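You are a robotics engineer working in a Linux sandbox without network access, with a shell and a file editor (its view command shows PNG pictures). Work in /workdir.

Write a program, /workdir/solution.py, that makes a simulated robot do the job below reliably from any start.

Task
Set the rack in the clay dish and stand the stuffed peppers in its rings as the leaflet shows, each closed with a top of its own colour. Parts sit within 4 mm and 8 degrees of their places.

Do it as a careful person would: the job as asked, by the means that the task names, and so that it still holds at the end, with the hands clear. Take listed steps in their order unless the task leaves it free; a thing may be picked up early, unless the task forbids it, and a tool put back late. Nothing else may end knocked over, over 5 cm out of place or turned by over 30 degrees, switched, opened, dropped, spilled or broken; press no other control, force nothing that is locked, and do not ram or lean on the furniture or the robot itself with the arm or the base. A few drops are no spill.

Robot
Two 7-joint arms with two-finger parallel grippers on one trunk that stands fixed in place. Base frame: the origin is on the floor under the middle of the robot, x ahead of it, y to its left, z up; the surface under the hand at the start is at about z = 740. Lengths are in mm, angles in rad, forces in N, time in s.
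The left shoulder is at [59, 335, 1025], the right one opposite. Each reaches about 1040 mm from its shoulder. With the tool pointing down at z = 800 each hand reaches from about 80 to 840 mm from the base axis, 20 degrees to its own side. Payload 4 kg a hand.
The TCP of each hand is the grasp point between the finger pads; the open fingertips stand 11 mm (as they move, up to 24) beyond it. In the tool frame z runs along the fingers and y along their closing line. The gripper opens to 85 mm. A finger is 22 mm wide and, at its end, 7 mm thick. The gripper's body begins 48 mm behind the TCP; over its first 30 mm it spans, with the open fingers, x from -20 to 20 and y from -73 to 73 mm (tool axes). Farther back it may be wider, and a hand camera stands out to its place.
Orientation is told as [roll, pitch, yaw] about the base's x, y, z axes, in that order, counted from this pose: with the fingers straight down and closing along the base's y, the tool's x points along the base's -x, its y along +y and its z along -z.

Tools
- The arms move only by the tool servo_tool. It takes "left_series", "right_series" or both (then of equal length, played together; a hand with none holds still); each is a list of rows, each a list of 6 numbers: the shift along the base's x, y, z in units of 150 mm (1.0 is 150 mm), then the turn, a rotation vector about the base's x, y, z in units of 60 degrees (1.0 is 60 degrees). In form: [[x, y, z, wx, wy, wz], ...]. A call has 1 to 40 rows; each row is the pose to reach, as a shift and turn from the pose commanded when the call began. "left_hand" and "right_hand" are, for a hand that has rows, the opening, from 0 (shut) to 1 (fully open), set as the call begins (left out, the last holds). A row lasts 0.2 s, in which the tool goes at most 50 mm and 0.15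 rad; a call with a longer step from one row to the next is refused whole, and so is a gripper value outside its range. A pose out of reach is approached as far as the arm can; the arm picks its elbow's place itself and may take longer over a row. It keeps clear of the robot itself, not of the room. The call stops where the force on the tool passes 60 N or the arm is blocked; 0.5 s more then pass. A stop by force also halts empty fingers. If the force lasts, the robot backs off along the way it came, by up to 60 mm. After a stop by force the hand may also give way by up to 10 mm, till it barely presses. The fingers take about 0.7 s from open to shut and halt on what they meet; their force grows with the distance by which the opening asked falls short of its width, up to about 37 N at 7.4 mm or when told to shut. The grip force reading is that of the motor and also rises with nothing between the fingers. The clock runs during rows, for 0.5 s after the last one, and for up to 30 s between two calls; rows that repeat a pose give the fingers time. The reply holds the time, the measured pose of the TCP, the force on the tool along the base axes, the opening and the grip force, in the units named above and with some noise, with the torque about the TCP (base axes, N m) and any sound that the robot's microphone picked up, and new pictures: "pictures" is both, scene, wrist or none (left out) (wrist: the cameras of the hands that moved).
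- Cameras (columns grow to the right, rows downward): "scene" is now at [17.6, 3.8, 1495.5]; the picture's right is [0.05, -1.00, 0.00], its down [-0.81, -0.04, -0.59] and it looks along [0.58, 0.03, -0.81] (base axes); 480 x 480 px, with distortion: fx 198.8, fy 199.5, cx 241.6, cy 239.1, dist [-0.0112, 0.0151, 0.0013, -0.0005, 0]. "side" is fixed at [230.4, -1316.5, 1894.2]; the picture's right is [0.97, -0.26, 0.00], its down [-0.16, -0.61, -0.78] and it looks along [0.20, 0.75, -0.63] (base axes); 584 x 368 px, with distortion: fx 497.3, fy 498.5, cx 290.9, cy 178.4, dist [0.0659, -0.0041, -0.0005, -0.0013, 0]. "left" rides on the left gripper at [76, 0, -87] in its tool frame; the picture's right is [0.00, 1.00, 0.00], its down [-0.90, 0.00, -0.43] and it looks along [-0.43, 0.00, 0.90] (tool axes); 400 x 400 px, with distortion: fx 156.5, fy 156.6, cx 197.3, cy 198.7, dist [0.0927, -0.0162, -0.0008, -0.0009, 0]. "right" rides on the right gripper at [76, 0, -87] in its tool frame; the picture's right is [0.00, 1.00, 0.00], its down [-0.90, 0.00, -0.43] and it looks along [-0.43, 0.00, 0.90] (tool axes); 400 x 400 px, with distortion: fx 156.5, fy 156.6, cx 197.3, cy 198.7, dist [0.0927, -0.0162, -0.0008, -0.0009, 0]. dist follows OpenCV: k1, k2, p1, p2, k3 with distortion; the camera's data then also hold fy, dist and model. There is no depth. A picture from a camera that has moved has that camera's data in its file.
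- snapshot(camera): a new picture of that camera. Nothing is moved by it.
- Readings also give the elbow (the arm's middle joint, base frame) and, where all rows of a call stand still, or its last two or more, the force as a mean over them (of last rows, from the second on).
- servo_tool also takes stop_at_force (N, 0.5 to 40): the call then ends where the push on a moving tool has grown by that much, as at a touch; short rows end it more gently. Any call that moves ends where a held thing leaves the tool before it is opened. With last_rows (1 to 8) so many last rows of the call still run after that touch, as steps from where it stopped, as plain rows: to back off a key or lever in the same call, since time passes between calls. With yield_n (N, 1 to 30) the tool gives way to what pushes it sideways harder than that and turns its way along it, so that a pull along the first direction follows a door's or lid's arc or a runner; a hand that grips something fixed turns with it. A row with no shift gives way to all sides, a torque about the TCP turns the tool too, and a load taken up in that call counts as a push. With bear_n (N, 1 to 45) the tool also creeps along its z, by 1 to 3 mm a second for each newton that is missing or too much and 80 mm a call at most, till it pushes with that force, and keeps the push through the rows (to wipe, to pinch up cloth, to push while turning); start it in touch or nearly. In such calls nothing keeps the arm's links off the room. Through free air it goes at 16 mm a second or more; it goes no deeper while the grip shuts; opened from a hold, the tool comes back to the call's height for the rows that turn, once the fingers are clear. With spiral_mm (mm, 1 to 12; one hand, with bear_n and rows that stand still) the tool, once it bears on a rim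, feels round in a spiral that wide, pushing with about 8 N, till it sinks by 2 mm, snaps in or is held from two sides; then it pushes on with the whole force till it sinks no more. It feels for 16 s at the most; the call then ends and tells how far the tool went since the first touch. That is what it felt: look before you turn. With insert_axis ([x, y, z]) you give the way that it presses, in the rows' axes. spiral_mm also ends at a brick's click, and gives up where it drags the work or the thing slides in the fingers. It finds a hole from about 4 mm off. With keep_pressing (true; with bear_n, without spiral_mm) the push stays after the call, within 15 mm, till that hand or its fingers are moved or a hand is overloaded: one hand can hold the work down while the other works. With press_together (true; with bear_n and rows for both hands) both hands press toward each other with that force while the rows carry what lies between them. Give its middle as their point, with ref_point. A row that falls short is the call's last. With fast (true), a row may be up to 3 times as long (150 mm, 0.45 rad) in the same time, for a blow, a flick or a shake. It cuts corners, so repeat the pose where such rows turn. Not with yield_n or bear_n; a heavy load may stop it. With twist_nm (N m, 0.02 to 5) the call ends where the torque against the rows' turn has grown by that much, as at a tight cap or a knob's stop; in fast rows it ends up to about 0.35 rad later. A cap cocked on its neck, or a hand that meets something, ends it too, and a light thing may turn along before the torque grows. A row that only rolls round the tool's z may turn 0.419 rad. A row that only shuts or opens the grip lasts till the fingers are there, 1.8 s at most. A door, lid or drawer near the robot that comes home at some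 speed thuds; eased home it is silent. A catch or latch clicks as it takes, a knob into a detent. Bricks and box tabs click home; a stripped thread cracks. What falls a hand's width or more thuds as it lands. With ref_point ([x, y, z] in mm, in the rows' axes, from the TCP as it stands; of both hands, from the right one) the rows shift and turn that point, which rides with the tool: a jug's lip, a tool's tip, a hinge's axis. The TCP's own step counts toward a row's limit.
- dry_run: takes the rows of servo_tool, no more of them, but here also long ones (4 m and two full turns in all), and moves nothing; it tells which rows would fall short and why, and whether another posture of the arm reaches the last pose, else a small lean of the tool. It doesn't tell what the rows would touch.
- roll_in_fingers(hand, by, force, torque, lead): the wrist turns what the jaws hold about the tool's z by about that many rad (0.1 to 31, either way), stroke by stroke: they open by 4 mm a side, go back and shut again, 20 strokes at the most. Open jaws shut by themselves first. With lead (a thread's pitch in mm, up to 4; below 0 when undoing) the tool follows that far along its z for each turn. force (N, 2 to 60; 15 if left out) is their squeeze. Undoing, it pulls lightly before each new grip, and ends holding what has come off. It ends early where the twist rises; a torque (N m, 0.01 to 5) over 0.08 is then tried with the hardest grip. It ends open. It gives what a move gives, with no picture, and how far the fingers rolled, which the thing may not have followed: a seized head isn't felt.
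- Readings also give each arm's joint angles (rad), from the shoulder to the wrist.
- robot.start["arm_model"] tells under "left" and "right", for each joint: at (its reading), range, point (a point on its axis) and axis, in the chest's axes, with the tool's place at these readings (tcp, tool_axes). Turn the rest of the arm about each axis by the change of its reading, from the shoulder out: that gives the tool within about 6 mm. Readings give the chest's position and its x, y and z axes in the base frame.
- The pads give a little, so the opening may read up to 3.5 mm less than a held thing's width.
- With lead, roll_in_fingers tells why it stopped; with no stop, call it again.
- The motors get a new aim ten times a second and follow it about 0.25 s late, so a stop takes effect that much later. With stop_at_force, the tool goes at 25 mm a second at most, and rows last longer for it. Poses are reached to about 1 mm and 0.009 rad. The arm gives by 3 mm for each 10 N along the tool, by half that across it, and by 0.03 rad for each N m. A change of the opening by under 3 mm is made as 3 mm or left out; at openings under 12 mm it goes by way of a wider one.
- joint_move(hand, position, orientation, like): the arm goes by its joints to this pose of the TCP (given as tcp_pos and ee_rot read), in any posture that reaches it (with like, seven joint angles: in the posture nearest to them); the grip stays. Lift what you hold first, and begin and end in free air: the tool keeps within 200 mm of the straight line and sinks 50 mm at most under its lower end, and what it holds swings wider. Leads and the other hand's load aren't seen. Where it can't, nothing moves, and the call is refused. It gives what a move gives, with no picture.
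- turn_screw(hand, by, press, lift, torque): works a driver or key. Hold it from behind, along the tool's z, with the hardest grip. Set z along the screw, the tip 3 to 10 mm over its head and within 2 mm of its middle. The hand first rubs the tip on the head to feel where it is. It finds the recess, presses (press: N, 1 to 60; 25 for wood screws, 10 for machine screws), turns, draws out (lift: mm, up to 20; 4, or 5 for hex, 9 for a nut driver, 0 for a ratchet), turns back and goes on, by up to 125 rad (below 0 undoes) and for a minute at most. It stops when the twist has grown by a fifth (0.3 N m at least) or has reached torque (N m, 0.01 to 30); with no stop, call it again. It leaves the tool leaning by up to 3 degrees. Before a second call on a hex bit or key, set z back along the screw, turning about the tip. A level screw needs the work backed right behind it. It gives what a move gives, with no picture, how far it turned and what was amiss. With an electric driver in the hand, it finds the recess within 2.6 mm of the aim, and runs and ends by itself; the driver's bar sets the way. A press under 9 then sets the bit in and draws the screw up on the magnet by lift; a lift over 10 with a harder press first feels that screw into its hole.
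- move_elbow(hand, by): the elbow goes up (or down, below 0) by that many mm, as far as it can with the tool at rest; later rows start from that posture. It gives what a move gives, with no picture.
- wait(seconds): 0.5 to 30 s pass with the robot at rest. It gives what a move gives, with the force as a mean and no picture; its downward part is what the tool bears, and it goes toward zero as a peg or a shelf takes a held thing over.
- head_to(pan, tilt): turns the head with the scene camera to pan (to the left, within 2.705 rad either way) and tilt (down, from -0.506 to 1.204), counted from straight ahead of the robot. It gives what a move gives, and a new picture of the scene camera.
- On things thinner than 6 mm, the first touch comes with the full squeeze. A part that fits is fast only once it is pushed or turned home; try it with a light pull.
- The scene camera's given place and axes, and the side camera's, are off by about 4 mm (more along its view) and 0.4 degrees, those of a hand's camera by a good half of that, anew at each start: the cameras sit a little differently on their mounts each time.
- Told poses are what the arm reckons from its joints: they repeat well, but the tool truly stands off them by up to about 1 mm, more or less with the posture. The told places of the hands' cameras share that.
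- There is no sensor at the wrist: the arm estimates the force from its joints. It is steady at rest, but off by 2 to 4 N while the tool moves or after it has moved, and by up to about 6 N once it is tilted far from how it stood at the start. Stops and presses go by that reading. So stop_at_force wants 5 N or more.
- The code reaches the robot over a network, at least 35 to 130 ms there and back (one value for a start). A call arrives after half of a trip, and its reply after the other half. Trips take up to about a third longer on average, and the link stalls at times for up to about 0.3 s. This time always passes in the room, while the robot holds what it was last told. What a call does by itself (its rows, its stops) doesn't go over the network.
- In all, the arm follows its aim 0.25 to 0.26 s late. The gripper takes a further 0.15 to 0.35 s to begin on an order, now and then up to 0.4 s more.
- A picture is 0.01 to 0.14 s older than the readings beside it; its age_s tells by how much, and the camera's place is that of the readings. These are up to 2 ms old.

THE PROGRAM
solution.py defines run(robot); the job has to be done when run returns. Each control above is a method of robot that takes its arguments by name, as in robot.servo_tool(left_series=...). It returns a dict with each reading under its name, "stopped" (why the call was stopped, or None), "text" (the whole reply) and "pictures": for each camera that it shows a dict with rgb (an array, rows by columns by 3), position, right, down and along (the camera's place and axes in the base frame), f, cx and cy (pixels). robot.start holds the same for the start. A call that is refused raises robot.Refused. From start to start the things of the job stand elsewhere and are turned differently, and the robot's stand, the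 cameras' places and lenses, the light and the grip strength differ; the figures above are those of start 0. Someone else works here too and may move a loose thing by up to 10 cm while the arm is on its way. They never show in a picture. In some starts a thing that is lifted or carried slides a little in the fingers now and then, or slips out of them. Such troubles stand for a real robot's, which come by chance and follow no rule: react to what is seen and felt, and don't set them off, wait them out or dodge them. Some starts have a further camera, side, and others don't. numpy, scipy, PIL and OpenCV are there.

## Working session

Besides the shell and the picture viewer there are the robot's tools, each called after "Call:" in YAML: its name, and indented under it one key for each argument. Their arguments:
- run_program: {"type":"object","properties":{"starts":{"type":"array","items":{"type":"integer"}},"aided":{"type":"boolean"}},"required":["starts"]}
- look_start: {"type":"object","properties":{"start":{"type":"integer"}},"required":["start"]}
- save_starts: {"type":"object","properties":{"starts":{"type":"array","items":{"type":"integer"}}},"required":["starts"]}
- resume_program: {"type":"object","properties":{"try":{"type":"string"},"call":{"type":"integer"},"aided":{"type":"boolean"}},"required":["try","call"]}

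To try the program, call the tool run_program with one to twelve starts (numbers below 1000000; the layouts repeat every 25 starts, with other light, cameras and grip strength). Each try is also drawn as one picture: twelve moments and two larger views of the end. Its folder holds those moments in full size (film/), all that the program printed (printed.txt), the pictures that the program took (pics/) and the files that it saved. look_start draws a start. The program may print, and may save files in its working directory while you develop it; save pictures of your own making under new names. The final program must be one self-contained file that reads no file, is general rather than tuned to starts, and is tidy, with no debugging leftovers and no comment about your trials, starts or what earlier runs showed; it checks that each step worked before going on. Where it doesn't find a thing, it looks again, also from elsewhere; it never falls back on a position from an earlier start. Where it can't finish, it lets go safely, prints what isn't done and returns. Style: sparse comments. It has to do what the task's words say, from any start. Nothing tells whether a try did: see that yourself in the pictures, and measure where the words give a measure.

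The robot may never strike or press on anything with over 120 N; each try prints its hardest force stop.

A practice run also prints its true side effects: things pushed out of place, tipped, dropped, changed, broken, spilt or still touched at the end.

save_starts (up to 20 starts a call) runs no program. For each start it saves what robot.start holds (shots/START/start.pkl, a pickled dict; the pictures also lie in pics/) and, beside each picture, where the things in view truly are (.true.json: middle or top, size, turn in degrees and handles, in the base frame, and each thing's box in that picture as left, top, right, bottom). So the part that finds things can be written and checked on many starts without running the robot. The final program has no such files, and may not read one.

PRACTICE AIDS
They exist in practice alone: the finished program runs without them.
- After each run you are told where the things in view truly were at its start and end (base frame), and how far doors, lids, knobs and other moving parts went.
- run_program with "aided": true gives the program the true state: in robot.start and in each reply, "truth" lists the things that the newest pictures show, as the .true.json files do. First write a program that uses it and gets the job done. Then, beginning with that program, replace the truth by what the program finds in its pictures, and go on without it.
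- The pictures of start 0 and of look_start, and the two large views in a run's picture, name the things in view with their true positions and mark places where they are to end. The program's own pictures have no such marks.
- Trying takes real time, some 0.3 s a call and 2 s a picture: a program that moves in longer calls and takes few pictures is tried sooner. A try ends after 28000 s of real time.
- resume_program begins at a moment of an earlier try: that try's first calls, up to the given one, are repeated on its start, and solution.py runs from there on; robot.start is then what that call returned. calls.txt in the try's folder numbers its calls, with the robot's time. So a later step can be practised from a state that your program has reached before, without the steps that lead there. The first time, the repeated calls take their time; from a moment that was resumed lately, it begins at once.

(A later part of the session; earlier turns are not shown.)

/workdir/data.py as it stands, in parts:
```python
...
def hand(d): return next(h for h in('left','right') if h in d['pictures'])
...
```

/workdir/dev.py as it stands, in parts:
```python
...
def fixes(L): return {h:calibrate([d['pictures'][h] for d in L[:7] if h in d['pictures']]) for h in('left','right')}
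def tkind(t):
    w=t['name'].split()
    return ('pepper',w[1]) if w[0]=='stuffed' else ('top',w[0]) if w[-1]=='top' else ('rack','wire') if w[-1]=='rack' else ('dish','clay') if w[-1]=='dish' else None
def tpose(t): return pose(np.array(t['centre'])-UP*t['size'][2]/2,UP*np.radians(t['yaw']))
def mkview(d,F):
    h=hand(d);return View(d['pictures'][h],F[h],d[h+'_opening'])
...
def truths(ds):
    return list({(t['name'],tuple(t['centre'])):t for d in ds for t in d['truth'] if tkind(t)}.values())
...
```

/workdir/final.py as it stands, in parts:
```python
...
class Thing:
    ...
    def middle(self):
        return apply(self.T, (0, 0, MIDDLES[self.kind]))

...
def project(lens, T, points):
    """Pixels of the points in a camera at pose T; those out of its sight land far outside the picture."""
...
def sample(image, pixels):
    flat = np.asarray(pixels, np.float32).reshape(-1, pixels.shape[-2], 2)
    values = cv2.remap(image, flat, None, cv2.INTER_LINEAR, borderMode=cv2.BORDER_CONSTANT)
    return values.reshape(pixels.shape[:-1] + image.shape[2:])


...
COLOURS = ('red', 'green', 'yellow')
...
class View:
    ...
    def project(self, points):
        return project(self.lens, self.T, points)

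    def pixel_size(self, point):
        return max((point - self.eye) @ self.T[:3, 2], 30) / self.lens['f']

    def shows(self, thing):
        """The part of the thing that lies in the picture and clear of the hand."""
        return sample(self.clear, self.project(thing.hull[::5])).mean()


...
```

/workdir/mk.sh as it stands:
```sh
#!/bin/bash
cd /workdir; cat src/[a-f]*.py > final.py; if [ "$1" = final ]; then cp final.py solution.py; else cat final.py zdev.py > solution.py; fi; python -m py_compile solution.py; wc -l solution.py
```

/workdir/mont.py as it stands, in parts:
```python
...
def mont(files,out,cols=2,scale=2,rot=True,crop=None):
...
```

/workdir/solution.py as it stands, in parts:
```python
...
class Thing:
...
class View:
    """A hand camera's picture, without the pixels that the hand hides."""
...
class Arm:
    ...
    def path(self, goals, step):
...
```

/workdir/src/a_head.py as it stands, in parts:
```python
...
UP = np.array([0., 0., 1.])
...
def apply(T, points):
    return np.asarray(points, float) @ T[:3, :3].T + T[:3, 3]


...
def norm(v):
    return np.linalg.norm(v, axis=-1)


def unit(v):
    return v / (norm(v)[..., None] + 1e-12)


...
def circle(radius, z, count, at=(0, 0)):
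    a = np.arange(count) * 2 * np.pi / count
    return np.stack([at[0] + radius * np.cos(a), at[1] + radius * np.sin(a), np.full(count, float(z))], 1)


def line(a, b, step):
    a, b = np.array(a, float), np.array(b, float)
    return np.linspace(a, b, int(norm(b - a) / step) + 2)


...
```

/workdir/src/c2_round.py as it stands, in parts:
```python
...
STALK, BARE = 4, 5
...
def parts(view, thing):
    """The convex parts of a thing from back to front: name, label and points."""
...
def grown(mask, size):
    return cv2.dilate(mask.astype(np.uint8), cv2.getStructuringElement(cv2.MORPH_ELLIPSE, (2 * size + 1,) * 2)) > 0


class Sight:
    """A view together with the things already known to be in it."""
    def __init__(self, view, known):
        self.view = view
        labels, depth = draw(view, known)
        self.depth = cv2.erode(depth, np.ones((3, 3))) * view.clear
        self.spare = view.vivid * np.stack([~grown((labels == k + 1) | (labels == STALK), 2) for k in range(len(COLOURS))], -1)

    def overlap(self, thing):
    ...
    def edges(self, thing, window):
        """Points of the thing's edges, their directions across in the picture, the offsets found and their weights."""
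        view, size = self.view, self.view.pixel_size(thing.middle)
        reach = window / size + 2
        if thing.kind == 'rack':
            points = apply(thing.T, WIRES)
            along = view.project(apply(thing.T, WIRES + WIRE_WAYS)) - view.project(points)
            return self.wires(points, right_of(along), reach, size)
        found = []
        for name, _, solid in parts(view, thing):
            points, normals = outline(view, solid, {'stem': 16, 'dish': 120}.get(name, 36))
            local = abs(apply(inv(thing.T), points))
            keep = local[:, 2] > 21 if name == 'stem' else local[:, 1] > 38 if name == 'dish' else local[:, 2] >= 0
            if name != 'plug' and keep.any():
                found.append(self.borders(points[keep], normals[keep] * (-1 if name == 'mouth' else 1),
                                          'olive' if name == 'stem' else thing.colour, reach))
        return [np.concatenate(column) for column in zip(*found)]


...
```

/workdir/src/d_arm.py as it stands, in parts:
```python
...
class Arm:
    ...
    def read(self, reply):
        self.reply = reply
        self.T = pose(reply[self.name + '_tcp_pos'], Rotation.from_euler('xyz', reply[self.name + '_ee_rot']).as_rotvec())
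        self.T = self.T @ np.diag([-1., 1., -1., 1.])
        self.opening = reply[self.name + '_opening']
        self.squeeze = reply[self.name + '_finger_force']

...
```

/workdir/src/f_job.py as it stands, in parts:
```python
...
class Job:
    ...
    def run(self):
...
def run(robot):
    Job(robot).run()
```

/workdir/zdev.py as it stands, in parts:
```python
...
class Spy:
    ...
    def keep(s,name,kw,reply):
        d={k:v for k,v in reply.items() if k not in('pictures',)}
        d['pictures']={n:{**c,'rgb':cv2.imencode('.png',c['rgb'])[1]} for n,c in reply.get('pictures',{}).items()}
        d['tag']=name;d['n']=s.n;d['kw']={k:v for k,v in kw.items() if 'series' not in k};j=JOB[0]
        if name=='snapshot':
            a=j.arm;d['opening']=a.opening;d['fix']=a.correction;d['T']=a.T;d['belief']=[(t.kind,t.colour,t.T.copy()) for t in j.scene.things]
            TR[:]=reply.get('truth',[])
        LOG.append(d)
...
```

```bash
cd /workdir && head -75 runs/013_start0/log.txt | cut -c1-170; grep -B4 -A3 "SETBACK" runs/013_start0/log.txt | cut -c1-260; tail -2 runs/013_start0/log.txt
```

```text
[15] track True 8 0.83 0.00 clay dish at [652.  76. 772.] tilt 0 err [ 1.6  0.5 -0.1] true tilt 0
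[15] update 8 16 missing {} real t 35.81
[15] === wire rack goal t 29.00
[20] track True 2 0.97 0.51 clay dish at [651.  75. 772.] tilt 0 err [ 1.2  0.1 -0.1] true tilt 0
[20] measure True clay dish at [651.  75. 772.] tilt 0 err [ 1.2  0.1 -0.1] true tilt 0
[24] track True 2 0.94 0.51 wire rack at [734. 364. 791.] tilt 0 err [0.5 1.1 0.6] true tilt 0
[24] track True 2 0.94 0.51 wire rack at [734. 364. 791.] tilt 0 err [0.5 1.2 0.5] true tilt 0
[24] measure True wire rack at [734. 364. 791.] tilt 0 err [0.5 1.2 0.5] true tilt 0
[24] plan 0.44 left 24.00 0.00 True
[27] track True 1 0.94 0.51 wire rack at [733. 364. 790.] tilt 0 err [0.4 1.4 0.4] true tilt 0
[27] track True 3 0.94 0.51 wire rack at [733. 364. 791.] tilt 0 err [0.5 1.3 0.6] true tilt 0
[29] feel_to [-0.3 -0.2  0.1] None [1.2, -2.1, 0.8] 50.40 0.00
[30] track True 1 0.94 0.51 wire rack at [733. 364. 790.] tilt 0 err [0.3 1.4 0.5] true tilt 0
[33] track True 1 0.89 0.51 wire rack at [732. 365. 844.] tilt 0 err [0.1 1.3 1. ] true tilt 0
[36] track True 1 0.89 0.51 wire rack at [651.  75. 911.] tilt 0 err [0.3 1.3 0.8] true tilt 0
[36] track True 1 0.90 0.51 clay dish at [651.  75. 772.] tilt 0 err [ 1.4 -0.3 -0.1] true tilt 0
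[39] feel_to [-0.3 -0.3 -0.2] None [-0.8, -0.2, -0.3] 26.40 35.50
[40] feel_to [ 0.3 -0.3  2.9] None [-1.3, 0.5, 3.7] 26.40 36.10
[47] track True 3 0.93 0.51 wire rack at [651.  74. 797.] tilt 0 err [0.5 0.8 0.1] true tilt 0
[47] track True 3 0.92 0.51 wire rack at [651.  74. 797.] tilt 0 err [0.4 0.7 0.2] true tilt 0
[47] measure True wire rack at [651.  74. 797.] tilt 0 err [0.4 0.7 0.2] true tilt 0
[47] === yellow pepper goal t 86.70
[54] track True 2 0.98 0.91 yellow pepper at [ 644. -210.  782.] tilt 0 err [0.6 0.3 0.4] true tilt 0
[54] measure True yellow pepper at [ 644. -210.  782.] tilt 0 err [0.6 0.3 0.4] true tilt 0
[54] plan 0.14 left 47 0.48 True
[57] track True 1 1.00 0.65 yellow pepper at [ 644. -210.  782.] tilt 1 err [ 1.   0.1 -0.2] true tilt 0
[57] track True 3 0.93 0.88 yellow pepper at [ 644. -210.  783.] tilt 0 err [0.8 0.2 0.5] true tilt 0
[59] feel_to [-0.5 -0.7 -0.5] None [-0.1, -0.4, 0.0] 66.40 0.00
[60] track True 1 1.00 0.85 yellow pepper at [ 643. -210.  782.] tilt 1 err [ 0.2  0.4 -0.5] true tilt 0
[63] track True 1 0.95 0.82 yellow pepper at [ 642. -210.  874.] tilt 1 err [-0.5 -0.1 -2.1] true tilt 0
[65] track True 1 0.88 0.79 yellow pepper at [575.  73. 880.] tilt 1 err [-0.3 -0.4 -3.5] true tilt 1
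[65] track True 1 0.96 0.79 clay dish at [652.  75. 772.] tilt 0 err [ 2.4 -0.4 -0.1] true tilt 0
[65] track True 1 0.96 0.79 wire rack at [652.  74. 797.] tilt 0 err [0.8 0.8 0.2] true tilt 0
[68] feel_to [ 0.3 -1.4 -0. ] None [-0.6, -0.8, -0.2] 46.00 12.30
[69] feel_to [ 0.5 -0.6 -0.2] None [0.3, 0.8, 0.0] 46.00 13.30
[72] track True 1 0.87 0.44 yellow pepper at [654.  73. 789.] tilt 0 err [ 1.7 -0.  -0.3] true tilt 0
[72] === red pepper goal t 119.00
[79] track True 2 0.81 0.91 red pepper at [ 643. -125.  782.] tilt 0 err [ 0.2 -0.1  0.1] true tilt 0
[79] measure True red pepper at [ 643. -125.  782.] tilt 0 err [ 0.2 -0.1  0.1] true tilt 0
[79] plan 1.07 left 47 0.32 True
[82] track True 1 0.99 0.83 red pepper at [ 644. -125.  781.] tilt 1 err [ 0.5  0.4 -0.8] true tilt 0
[82] track True 3 0.86 0.91 red pepper at [ 643. -125.  782.] tilt 0 err [ 0.5 -0.   0.2] true tilt 0
[84] feel_to [ 0.6 -0.5 -0.4] None [0.0, 0.2, 0.6] 66.40 0.00
[85] track True 1 0.93 0.86 red pepper at [ 643. -124.  781.] tilt 0 err [ 0.5  0.7 -0.7] true tilt 0
[88] track True 1 0.83 0.80 red pepper at [ 643. -124.  876.] tilt 0 err [-0.3  1.3 -2.6] true tilt 0
[90] track True 1 0.91 0.81 red pepper at [652. 216. 880.] tilt 2 err [ 0.8  1.4 -2.7] true tilt 0
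[90] track True 1 0.76 0.81 clay dish at [650.  75. 772.] tilt 0 err [ 0.3  0.2 -0.1] true tilt 0
[90] track True 1 0.77 0.81 wire rack at [651.  74. 797.] tilt 0 err [-0.3  0.6  0.1] true tilt 0
[93] feel_to [-0.5 -0.6 -0.8] None [-1.9, -0.3, -0.7] 46.40 12.60
[94] feel_to [ 0.2 -0.4  0.2] None [-1.2, 0.0, 0.0] 46.40 12.80
[97] track True 1 0.88 0.86 red pepper at [651. 141. 789.] tilt 0 err [ 0.2  0.1 -0.4] true tilt 0
[97] === red pepper goal t 151.40
[105] track True 2 0.65 0.71 red pepper at [ 810. -326.  782.] tilt 0 err [ 1.  -0.1  0.3] true tilt 0
[105] measure True red pepper at [ 810. -326.  782.] tilt 0 err [ 1.  -0.1  0.3] true tilt 0
[105] plan 1.01 right 47 0.32 True
[108] track True 1 0.92 0.82 red pepper at [ 809. -326.  782.] tilt 1 err [0.3 0.  0.4] true tilt 0
[108] track True 3 0.74 0.73 red pepper at [ 810. -326.  783.] tilt 0 err [ 0.9 -0.2  0.6] true tilt 0
[110] feel_to [-0.1  0.2 -0.3] None [0.5, 0.1, 0.5] 66.00 0.10
[111] track True 1 0.92 0.81 red pepper at [ 809. -326.  783.] tilt 1 err [-0.3  0.1  0.7] true tilt 0
[114] track True 1 0.83 0.72 red pepper at [ 808. -326.  853.] tilt 1 err [-1.1  0.6 -1.7] true tilt 0
[117] track True 1 0.94 0.87 red pepper at [651. -69. 883.] tilt 1 err [-0.1  0.   2.3] true tilt 1
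[117] track True 1 1.00 0.87 clay dish at [650.  77. 772.] tilt 0 err [0.2 2.4 0. ] true tilt 0
[117] track True 1 0.85 0.87 wire rack at [651.  74. 797.] tilt 0 err [-0.2  0.9  0.3] true tilt 0
[120] feel_to [ 0.2  0.3 -0.2] None [0.1, -0.9, 1.1] 46.40 12.30
[121] feel_to [-0.2  0.3  5.2] touch [1.6, -1.1, 2.8] 46.40 13.00
[124] track True 1 0.81 0.74 red pepper at [651.   3. 789.] tilt 0 err [ 0.8 -1.8 -0.1] true tilt 0
[124] === green pepper goal t 186.60
[131] track True 2 0.80 0.94 green pepper at [ 726. -126.  782.] tilt 0 err [ 0.5 -1.   0.3] true tilt 0
[131] measure True green pepper at [ 726. -126.  782.] tilt 0 err [ 0.5 -1.   0.3] true tilt 0
[131] plan 0.11 right 47 0.32 True
[134] track True 1 0.96 0.87 green pepper at [ 726. -125.  784.] tilt 1 err [ 0.8 -0.3  2. ] true tilt 0
[134] track True 3 0.86 0.94 green pepper at [ 726. -126.  783.] tilt 0 err [ 0.5 -0.9  0.5] true tilt 0
[136] feel_to [ 0.4  0.1 -0.3] None [0.6, 0.6, 2.3] 66.80 0.10
[137] track True 1 0.92 0.84 green pepper at [ 726. -125.  784.] tilt 1 err [ 0.5 -0.3  1.6] true tilt 0
[140] track True 1 0.87 0.78 green pepper at [ 725. -127.  878.] tilt 1 err [-0.6 -0.3 -1.1] true tilt 0
[378] track True 3 0.55 0.96 green top at [594. 102. 821.] tilt 23 err [ 2.6 -3.1 -9.2] true tilt 0
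[380] feel_to [-0.2 -0.7 -0.7] None [2.8, 0.3, 4.0] 35.60 0.00
[381] track True 1 0.53 0.86 green top at [595. 106. 823.] tilt 23 err [ 4.5  0.5 -6.7] true tilt 0
[383] go NOT THERE [593.6  88.6 849.6] () .316]|chest position: [0.2, -0.1, 1024.8]|chest axes: [[1.0, 0.0, 0.0001], [0.0, 1.0, 0.0001], [-0.0001, -0.0001, 1.0]]|head pan, tilt: [0.052, 0.946]
[383] !!! SETBACK the green top is not in the fingers
[384] go NOT THERE [592.8  88.9 975.2] [593.6  88.6 980. ]  of: [3.84, -3.142]|chest position: [0.3, -0.0, 1024.8]|chest axes: [[1.0, 0.0, 0.0], [0.0, 1.0, 0.0], [0.0, 0.0, 1.0]]|head pan, tilt: [0.052, 0.946]
[409] track True 10 0.92 0.86 clay dish at [651.  74. 772.] tilt 0 err [ 0.9 -1.3 -0. ] true tilt 0
[409] update 10 16 missing {} real t 497.26
--
[467] feel_to [-0.9 -0.2  0.6] None [1.3, -0.7, 2.8] 9.60 8.50
[477] measure True green top at [592.  41. 827.] tilt 0 err [ 2.5  1.4 -3.2] true tilt 0
[477] === green top goal t 636.80
[483] go NOT THERE [772.7  26.6 887.2] [810.2  62.  888.5] z of: [0.0, -6.283]|chest position: [0.3, -0.0, 1024.8]|chest axes: [[1.0, 0.0, 0.0], [0.0, 1.0, 0.0], [0.0, 0.0, 1.0]]|head pan, tilt: [0.052, 0.946]
[483] !!! SETBACK the left arm did not get there
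[484] go NOT THERE [772.8  26.7 910.8] [772.7  26.6 980. ] z of: [0.0, -6.109]|chest position: [0.3, -0.0, 1024.8]|chest axes: [[1.0, 0.0, 0.0], [0.0, 1.0, 0.0], [0.0, 0.0, 1.0]]|head pan, tilt: [0.052, 0.946]
[509] track True 10 0.92 0.97 clay dish at [651.  74. 772.] tilt 0 err [ 0.7 -1.  -0.1] true tilt 0
[509] update 10 16 missing {} real t 600.89
--
[565] track True 1 0.90 0.83 green pepper at [711. 107. 789.] tilt 0 err [ 0.5  0.1 -0.2] true tilt 0
[568] feel_to [0.2 0.6 0.4] None [0.7, -0.8, 2.3] 9.60 9.00
[569] feel_to [0.1 1.  2.1] None [0.6, -1.1, 4.9] 9.60 9.40
[573] go NOT THERE [609.  107.3 900.6] [587.1 107.  889.4] z of: [0.0, -6.283]|chest position: [0.3, -0.0, 1024.8]|chest axes: [[1.0, 0.0, 0.0], [0.0, 1.0, 0.0], [0.0, 0.0, 1.0]]|head pan, tilt: [0.052, 0.946]
[573] !!! SETBACK the right arm did not get there
[574] go NOT THERE [607.3 108.5 948. ] [609.  107.3 980. ] z of: [0.0, -6.283]|chest position: [0.3, -0.0, 1024.8]|chest axes: [[1.0, 0.0, 0.0], [0.0, 1.0, 0.0], [0.0, 0.0, 1.0]]|head pan, tilt: [0.052, 0.946]
[599] track True 10 0.93 0.83 clay dish at [651.  74. 772.] tilt 0 err [ 0.6 -0.7 -0.2] true tilt 0
[599] update 10 16 missing {} real t 699.21
[605] update 3 16 missing {} real t 704.26
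end real 706.20
```

View /workdir/runs/013_start0/film.png

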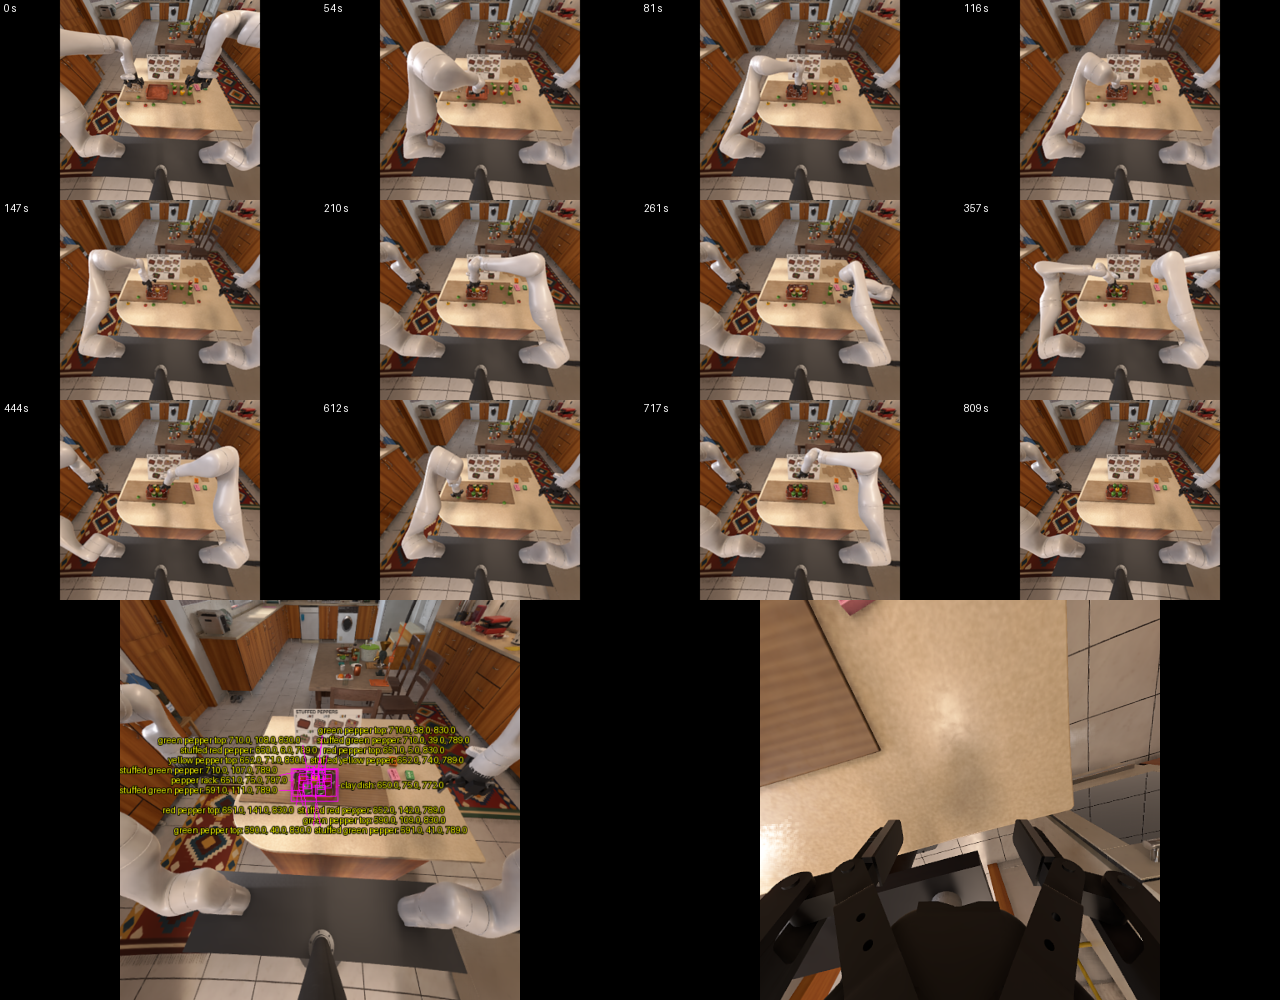

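```bash
cd /workdir
cat > rl.py <<'E'
import sys;sys.path.insert(0,'/workdir')
from dev import *
def load(name):
    L=run(name);return {d['n']:d for d in L}
def view(d):
    h=hand(d);return View(d['pictures'][h],d['fix'],d['opening'])
def belief(d): return [Thing(*b) for b in d['belief']]
def side(d): return next((h for h in('left','right') if h+'_hand' in d['kw'] or d['kw'].get('hand')==h or d['kw'].get('camera')==h),None)
E
python - <<'E'
from rl import *
L=load('013_start0')
print(L[483]['text'][:900]);print(L[573]['text'][:500])
for n in (379,380,382,383,384,385,479,481,483,484,485,569,570,571,573,574,575):
    d=L[n]
    if 'left_joint angles' in d: print(n,d['tag'],d['t'],'L',d['left_joint angles'],d['left_elbow'],'R',d['right_joint angles'],d['right_elbow'])
E
grep -A3 "feel_to.*9.60\|feel_to.* 9\.[0-9]0 " runs/013_start0/log.txt | grep "measure" | cut -c1-150
```

```text
t: 644.3
left_tcp_pos: [772.7, 26.6, 887.2]
left_ee_rot: [0.026, 0.709, 2.285]
left_wrist_force: [0.3, -0.3, -0.4]
left_moment: [-0.09, 0.23, 0.08]
left_opening: 24.8
left_finger_force: 0.1
left_joint angles: [-0.227, 1.459, -1.655, 1.159, -1.606, -0.984, 3.06]
left_elbow: [463.9, 436.2, 1078.2]
left hand out of reach, approached as far as the arm can: row 11 (row 11: joint 7 at its end (1 is at the shoulder); short by 16.0 mm and 0.087 rad)
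right_tcp_pos: [430.9, -478.8, 999.9]
right_ee_rot: [-0.002, 0.098, 2.847]
right_wrist_force: [0.6, 0.2, -0.1]
right_moment: [-0.05, 0.02, -0.02]
right_opening: 85.2
right_finger_force: 0.1
right_joint angles: [-0.253, 0.197, 0.169, 1.799, -0.052, 1.052, 0.145]
right_elbow: [139.1, -356.1, 1436.9]
left joints allow a turn about the tool's z of: [0.0, -6.283]
chest position: [0.3, -0.0, 1024.8]
chest axes: [[1.0, 0.0, 0.0], [0.0, 1.0, 0.0], [0.0, 0.0,
t: 761.2
left_tcp_pos: [430.8, 478.3, 1000.1]
left_ee_rot: [-0.003, 0.099, -2.841]
left_wrist_force: [0.9, -2.1, -0.6]
left_moment: [0.36, 0.11, 0.07]
left_opening: 85.2
left_finger_force: 0.0
left_joint angles: [-0.227, 0.194, 0.194, 1.803, -0.052, 1.049, 0.138]
left_elbow: [139.1, 354.0, 1437.0]
right_tcp_pos: [609.0, 107.3, 900.6]
right_ee_rot: [0.033, 0.726, -3.031]
right_wrist_force: [-0.1, 0.5, 0.6]
right_moment: [-0.02, -0.06, 0.1]
right_opening: 24.8
right_finger_force: 0.0
right_joint a
379 servo_tool 511.2 L [-1.175, 1.138, -2.028, 1.78, -2.025, -1.833, 2.077] [192.8, 686.0, 1206.8] R [0.154, 0.901, -0.63, 1.244, 0.093, 0.759, 0.389] [385.1, -286.0, 1289.1]
380 servo_tool 514.0 L [-1.175, 1.138, -2.028, 1.778, -2.025, -1.833, 2.079] [192.8, 686.0, 1206.8] R [0.171, 0.958, -0.607, 1.326, 0.106, 0.62, 0.394] [397.9, -277.9, 1269.8]
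382 servo_tool 515.8 L [-1.175, 1.138, -2.028, 1.778, -2.025, -1.833, 2.079] [192.8, 686.0, 1206.8] R [0.166, 0.955, -0.614, 1.326, 0.106, 0.621, 0.4] [397.9, -280.1, 1271.2]
383 servo_tool 518.0 L [-1.175, 1.138, -2.028, 1.778, -2.025, -1.833, 2.079] [192.8, 686.0, 1206.8] R [0.164, 0.958, -0.618, 1.318, 0.103, 0.634, 0.403] [399.1, -281.1, 1269.8]
384 servo_tool 519.8 L [-1.175, 1.138, -2.028, 1.778, -2.025, -1.833, 2.079] [192.8, 686.0, 1206.8] R [0.175, 0.806, -0.639, 1.157, 0.059, 0.92, 0.347] [358.0, -283.9, 1319.1]
385 joint_move 522.3 L [-1.175, 1.138, -2.028, 1.778, -2.025, -1.833, 2.079] [192.8, 686.0, 1206.8] R [0.171, 0.19, -0.023, 1.806, 0.028, 1.045, -0.208] [139.0, -322.0, 1437.9]
479 servo_tool 639.4 L [0.559, 0.991, -0.665, 1.323, -1.583, -1.093, 1.283] [361.0, 150.0, 1258.1] R [-0.253, 0.195, 0.169, 1.801, -0.052, 1.051, 0.145] [139.1, -356.1, 1436.9]
483 servo_tool 644.3 L [-0.227, 1.459, -1.655, 1.159, -1.606, -0.984, 3.06] [463.9, 436.2, 1078.2] R [-0.253, 0.197, 0.169, 1.799, -0.052, 1.052, 0.145] [139.1, -356.1, 1436.9]
484 servo_tool 645.3 L [-0.211, 1.47, -1.759, 1.14, -1.553, -1.077, 3.065] [465.9, 431.1, 1073.0] R [-0.253, 0.197, 0.169, 1.801, -0.052, 1.052, 0.145] [139.1, -356.1, 1436.9]
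485 joint_move 655.4 L [0.155, 0.188, -0.033, 1.812, 0.024, 1.04, -0.201] [137.9, 323.0, 1438.2] R [-0.253, 0.197, 0.169, 1.801, -0.052, 1.052, 0.145] [139.1, -356.1, 1436.9]
569 servo_tool 754.9 L [-0.227, 0.194, 0.194, 1.803, -0.052, 1.049, 0.138] [139.1, 354.0, 1437.0] R [0.857, 1.019, 0.613, 1.051, 2.423, -0.752, -2.815] [301.0, -61.9, 1242.1]
570 servo_tool 756.5 L [-0.227, 0.194, 0.192, 1.803, -0.052, 1.049, 0.138] [139.1, 354.0, 1437.0] R [0.859, 1.018, 0.614, 1.052, 2.421, -0.752, -2.815] [300.2, -62.1, 1242.8]
571 servo_tool 758.2 L [-0.227, 0.194, 0.194, 1.803, -0.052, 1.049, 0.138] [139.1, 354.0, 1437.0] R [0.866, 0.942, 0.7, 0.93, 2.457, -0.956, -2.883] [287.0, -72.9, 1268.9]
573 servo_tool 761.2 L [-0.227, 0.194, 0.194, 1.803, -0.052, 1.049, 0.138] [139.1, 354.0, 1437.0] R [1.517, 1.443, 1.772, 1.47, 1.651, -1.056, -3.063] [95.0, 87.1, 1071.9]
574 servo_tool 762.4 L [-0.227, 0.194, 0.192, 1.803, -0.052, 1.049, 0.138] [139.1, 354.0, 1437.0] R [1.501, 1.419, 1.888, 1.429, 1.651, -1.178, -3.061] [103.0, 84.8, 1082.9]
575 joint_move 771.6 L [-0.227, 0.194, 0.192, 1.803, -0.052, 1.049, 0.138] [139.1, 354.0, 1437.0] R [0.145, 0.19, -0.052, 1.806, 0.033, 1.045, -0.211] [139.8, -323.9, 1437.9]
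[263] measure True yellow top at [653.  71. 831.] tilt 1 err [0.8 0.3 1. ] true tilt 0
[297] measure True red top at [650. 141. 829.] tilt 2 err [ 0.3  0.6 -0.7] true tilt 0
[333] measure True red top at [651.   5. 831.] tilt 1 err [-0.  -0.   1.1] true tilt 0
[367] measure True green top at [592. 105. 824.] tilt 11 err [ 0.9  0.  -5.8] true tilt 0
[375] measure True green top at [595.  99. 822.] tilt 22 err [ 3.6 -6.4 -7.8] true tilt 0
[442] measure True green top at [592. 111. 828.] tilt 3 err [ 2.3  1.7 -2.1] true tilt 0
[477] measure True green top at [592.  41. 827.] tilt 0 err [ 2.5  1.4 -3.2] true tilt 0
[544] measure True green top at [709.  39. 829.] tilt 1 err [-0.6  1.4 -0.8] true tilt 0
```

```bash
cd /workdir && python - <<'E'
from rl import *
L=load('013_start0');ims=[]
def crop(v,p,r=34):
    s=v.pixel_size(p);u=v.project(p);R=int(r/s*1.3);im=np.pad(v.lens['rgb'][:,:,::-1],((R,R),(R,R),(0,0)));u=u.astype(int)
    return cv2.resize(im[u[1]:u[1]+2*R,u[0]:u[0]+2*R],(260,260),interpolation=cv2.INTER_CUBIC)
for a,b,p in((355,376,(591,107,820)),(285,298,(651,141,820))):
    for n in range(a,b):
        if L[n]['tag']=='snapshot': ims.append(crop(view(L[n]),np.array(p,float)))
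ims=ims[:12]
O=run(RUNS[9]);F=fixes(O)
for d in O[-45:]:
    for t in d['truth']:
        if tkind(t) and tkind(t)[0]=='top' and t['centre'][2]>820 and t['centre'][2]<840 and t['tilt']>10 and d['tag'] in('after','aim','final'):
            ims.append(crop(mkview(d,F),np.array(t['centre'])-UP*10));print(t['centre'],t['tilt'])
mont(ims[:18],'/tmp/m.png',6,1,False)
E
```

```text
[653.0, 106.0, 833.0] 17
[653.0, 106.0, 833.0] 17
[653.0, 106.0, 833.0] 17
[653.0, 106.0, 833.0] 17
[653.0, 106.0, 833.0] 17
[653.0, 106.0, 833.0] 17
[653.0, 106.0, 833.0] 17
[653.0, 106.0, 833.0] 17
[653.0, 106.0, 833.0] 17
[653.0, 106.0, 833.0] 17
[653.0, 106.0, 833.0] 17
[653.0, 106.0, 833.0] 17
```

View /tmp/m.png

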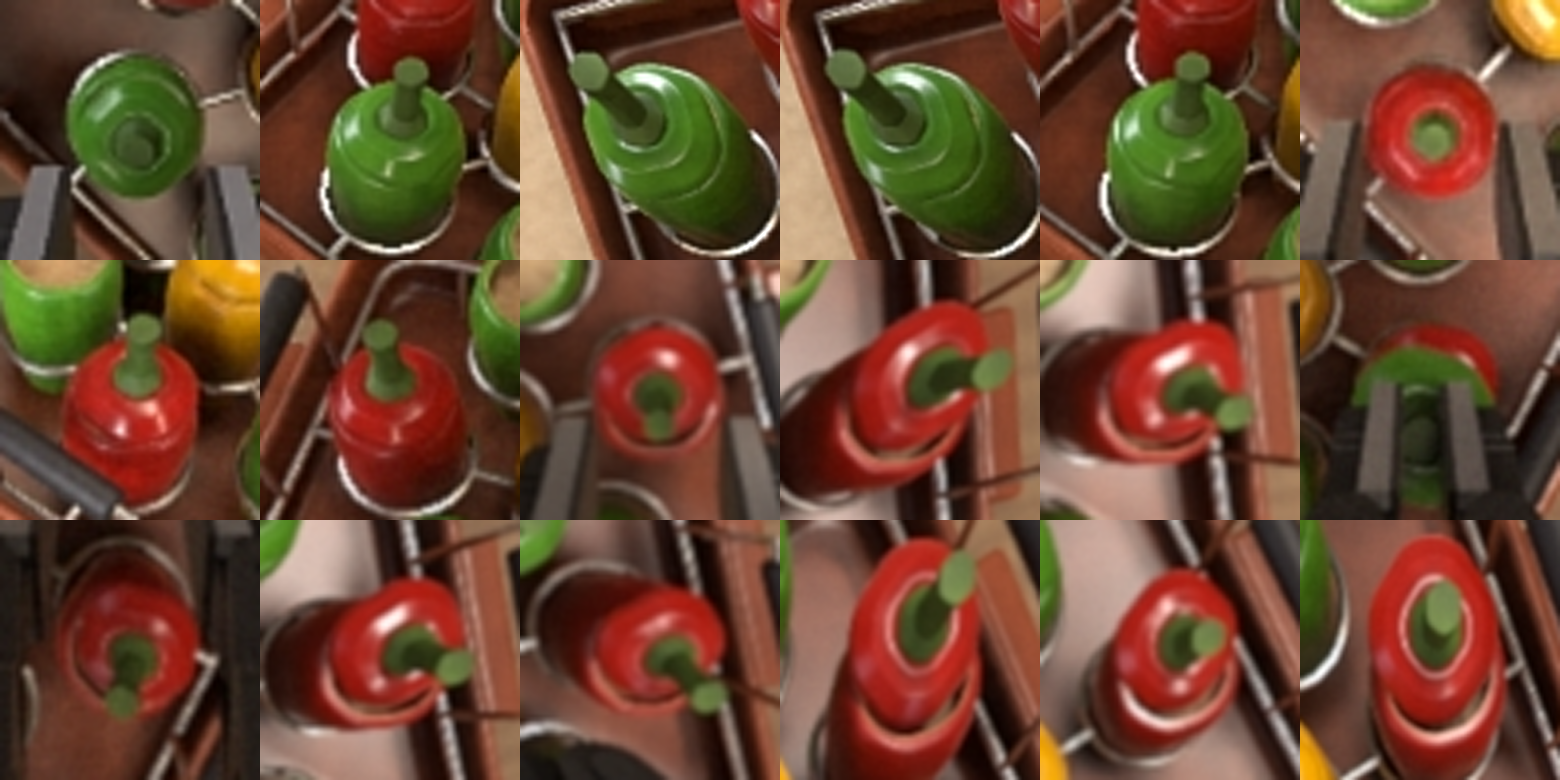

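```bash
cd /workdir && python - <<'E'
p='src/c2_round.py';s=open(p).read()
s=s.replace('''        self.spare = view.vivid * np.stack([~grown((labels == k + 1) | (labels == STALK), 2) for k in range(len(COLOURS))], -1)
''','''        self.free = np.stack([~grown((labels == k + 1) | (labels == STALK), 2) for k in range(len(COLOURS))], -1).astype(np.float32)
        self.spare = view.vivid * self.free
''')
s=s.replace('''            if name != 'plug' and keep.any():''','''            if name in ('body', 'disc'):
                keep &= sample(self.free, view.project(points) + normals)[:, COLOURS.index(thing.colour)] > .5
            if name != 'plug' and keep.any():''')
s=s.replace('''        found = []
        for name, _, solid in parts(view, thing):''','''        found = [(np.empty((0, 3)), np.empty((0, 2)), [], [])]
        for name, _, solid in parts(view, thing):''')
open(p,'w').write(s)
E
python - <<'E'
from rl import *
L=load('013_start0');ims=[]
for n in [n for n in list(range(355,368))+list(range(468,478))+list(range(535,545)) if L[n]['tag']=='snapshot']:
    d=L[n];v=view(d);tr=truths([d]);A=[(Thing(*tkind(x),tpose(x)),x) for x in tr]
    p=[b for b in belief(d) if b.kind=='top' and b.T[2,3]>800 and b.colour=='green'];p=min(p,key=lambda b:norm(b.middle-(v.eye)) if 0 else -1*any(norm(b.middle[:2]-q)<9 for q in [(591,107) if n<400 else (591,41) if n<500 else (710,39)]))
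    th=min((a for a,_ in A if a.kind=='top'),key=lambda a:norm(a.middle-p.middle));S=Sight(v,[a for a,_ in A if a is not th])
    P,N,o,w=S.edges(th,3);u=v.project(th.middle+UP*8).astype(int);R=30;k=5
    im=cv2.resize(v.lens['rgb'][u[1]-R:u[1]+R,u[0]-R:u[0]+R,::-1],None,fx=k,fy=k,interpolation=cv2.INTER_CUBIC)
    for q,nn,oo,ww in zip(v.project(P),N,o,w):
        a=((q-u+R+.5)*k).astype(int);b=((q+nn*oo-u+R+.5)*k).astype(int)
        cv2.circle(im,tuple(a.tolist()),1,(255,255,0),-1)
        if ww>.2: cv2.circle(im,tuple(b.tolist()),2,(255,0,255),-1)
    ims.append(im)
mont(ims[:10],'/tmp/m.png',5,1,False)
E
```

```text
(no output)
```

View /tmp/m.png

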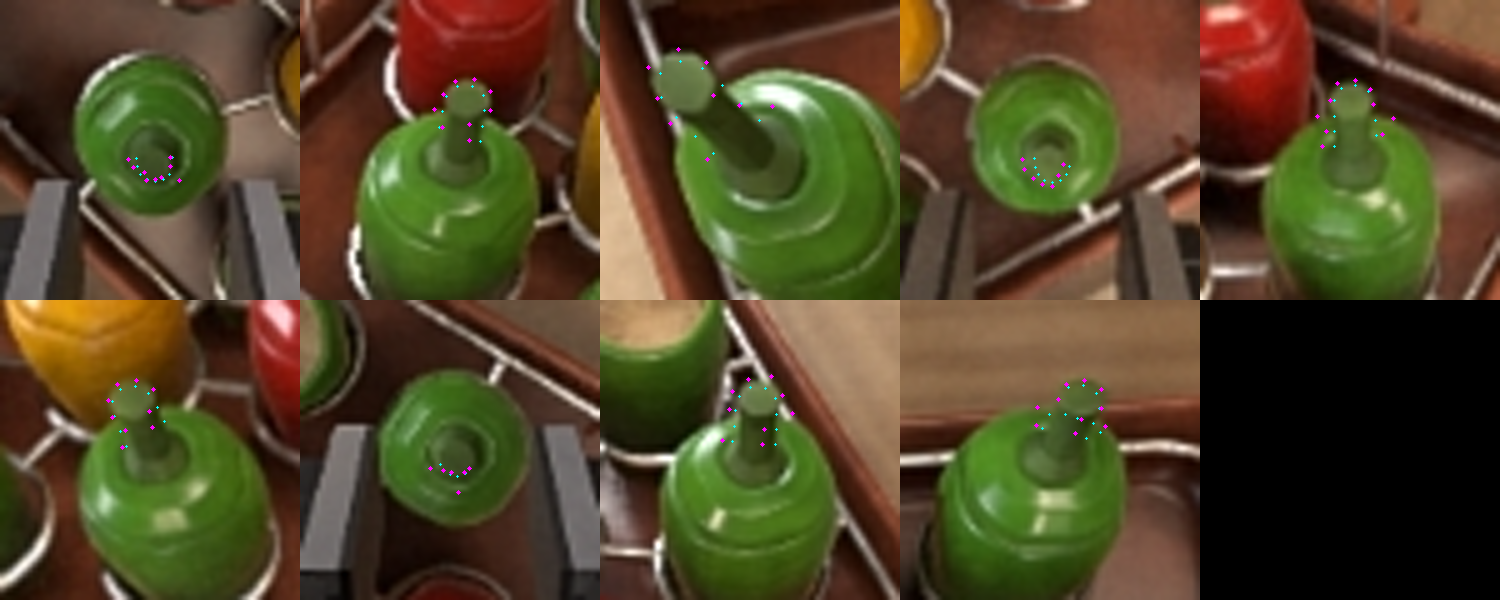

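```bash
cd /workdir && cat > /tmp/t11.py <<'E'
from rl import *
acc=[];col=[]
R,Z=np.meshgrid(np.arange(-14,14.1,.5),np.arange(42,5,-.5))
for s in range(12):
    L=run(RUNS[s]);F=fixes(L);c=[]
    for d in L[60:]:
        if d['tag'] not in('look1','look2','aim','after'): continue
        v=mkview(d,F)
        for x in truths([d]):
            k=tkind(x)
            if k[0]!='top' or x['tilt']>1 or x['centre'][2]>835: continue
            th=Thing(*k,tpose(x));w=v.eye-th.middle;el=np.arctan2(w[2],norm(w[:2]))
            if v.shows(th)<.95 or norm(w)>210: continue
            if k[1]=='green':
                g=lambda P:np.median(sample(v.rgb,v.project(apply(th.T,P))).reshape(-1,3),0)
                c.append([g(circle(1.5,35,6)),g(circle(.5,26,6)),g(circle(14,13,16))])
            if k[1]=='red' and el<1.05:
                y=unit(np.cross(UP,w));P=th.T[:3,3]+R[...,None]*y+Z[...,None]*UP
                m=sample(v.maps['olive'],v.project(P));k0=(m[16:30]*R[16:30]).sum()/(m[16:30].sum()+1e-6)
                acc.append(sample(v.rgb,v.project(P+k0*y)))
    c=np.array(c);q=c/c[:,:,1:2]
    print(s,len(c),'tip',np.median(q[:,0],0)[[0,2]],'side',np.median(q[:,1],0)[[0,2]],'body',np.median(q[:,2],0)[[0,2]],'G',np.median(c[:,:,1],0),'diff b/g p10',np.percentile(q[:,:2,2]-q[:,2:,2],10,0))
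im=np.mean(acc,0);print(len(acc));im=cv2.resize(im[:,:,::-1].astype(np.uint8),None,fx=8,fy=8,interpolation=cv2.INTER_CUBIC)
for z in range(10,41,5): cv2.line(im,(0,(42-z)*16+4),(30,(42-z)*16+4),(255,255,255));cv2.putText(im,str(z),(32,(42-z)*16+8),0,.4,(255,255,255))
for r in(-10,-5,0,5,10): cv2.line(im,((r+14)*16+4,0),((r+14)*16+4,600),(255,255,0))
cv2.imwrite('/tmp/m.png',im)
E
PYTHONPATH=. python /tmp/t11.py
```

```text
Traceback (most recent call last):
  File "/tmp/t11.py", line 1, in <module>
    from rl import *
  File "/workdir/rl.py", line 2, in <module>
    from dev import *
  File "/workdir/dev.py", line 3, in <module>
    from data import *
  File "/workdir/data.py", line 1, in <module>
    import pickle,cv2,numpy as np,glob
ModuleNotFoundError: No module named 'cv2'
```

View /tmp/m.png

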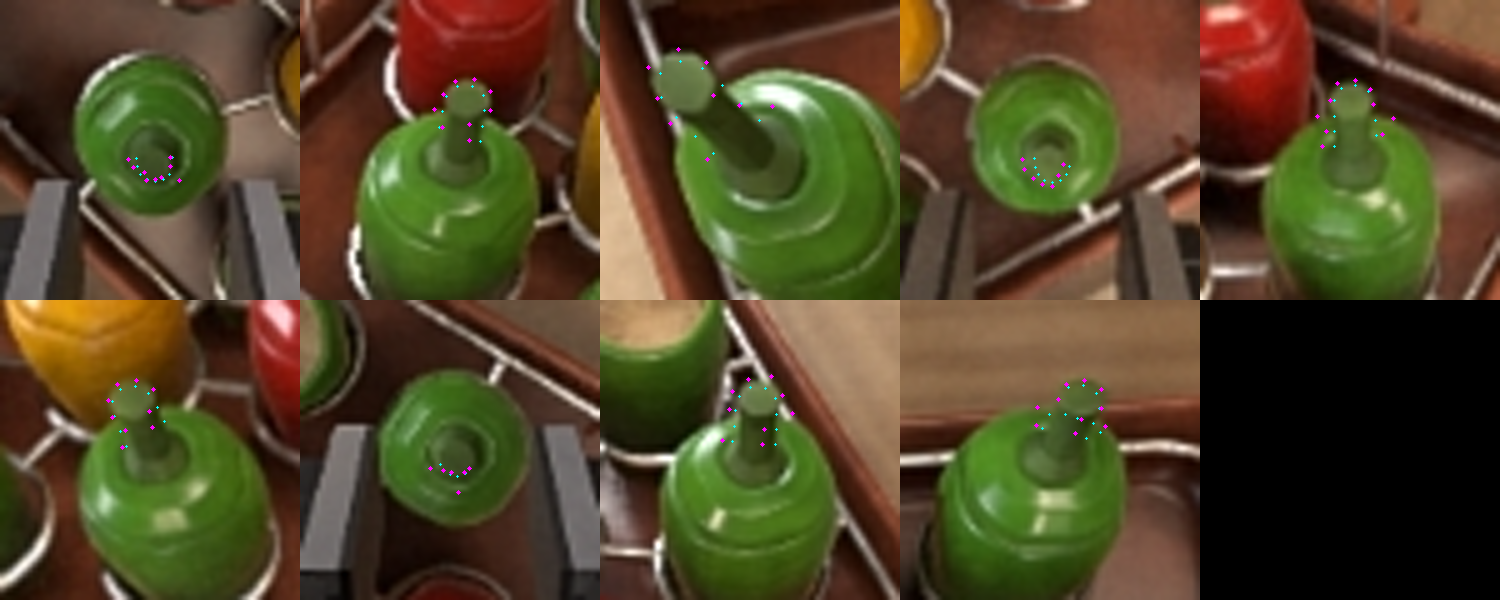

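```bash
cd /workdir && python - < /tmp/t11.py && python -c "
import cv2;i=cv2.imread('/tmp/m.png');cv2.imwrite('/tmp/m.png',i)"
```

```text
0 3 tip [0.85 0.53] side [0.84 0.55] body [0.66 0.33] G [110.45  97.63 123.35] diff b/g p10 [0.2  0.22]
1 3 tip [0.92 0.55] side [0.92 0.55] body [0.7  0.31] G [116.74 113.74 137.05] diff b/g p10 [0.22 0.22]
2 2 tip [0.87 0.55] side [0.86 0.46] body [0.68 0.3 ] G [112.28  80.31 122.88] diff b/g p10 [0.23 0.09]
3 3 tip [0.85 0.51] side [0.88 0.53] body [0.66 0.27] G [104.89  84.66 122.66] diff b/g p10 [0.19 0.16]
4 4 tip [0.88 0.52] side [0.89 0.52] body [0.68 0.3 ] G [126.39 125.95 153.12] diff b/g p10 [0.18 0.19]
5 2 tip [0.88 0.5 ] side [0.85 0.49] body [0.67 0.27] G [ 93.64  94.88 103.82] diff b/g p10 [0.22 0.2 ]
6 2 tip [0.89 0.51] side [0.89 0.52] body [0.68 0.29] G [134.34 141.57 149.91] diff b/g p10 [0.21 0.22]
7 1 tip [0.8  0.53] side [0.8  0.55] body [0.59 0.32] G [ 89.93  89.12 100.59] diff b/g p10 [0.22 0.23]
8 3 tip [0.82 0.51] side [0.83 0.52] body [0.62 0.31] G [ 88.32  90.96 114.17] diff b/g p10 [0.2 0.2]
9 5 tip [0.85 0.55] side [0.86 0.54] body [0.66 0.33] G [110.79 103.24 119.58] diff b/g p10 [0.19 0.21]
10 2 tip [0.86 0.52] side [0.86 0.53] body [0.66 0.29] G [118.07 113.29 108.92] diff b/g p10 [0.21 0.21]
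11 3 tip [0.84 0.5 ] side [0.85 0.51] body [0.65 0.31] G [109.81 112.68 124.44] diff b/g p10 [0.15 0.15]
1
```

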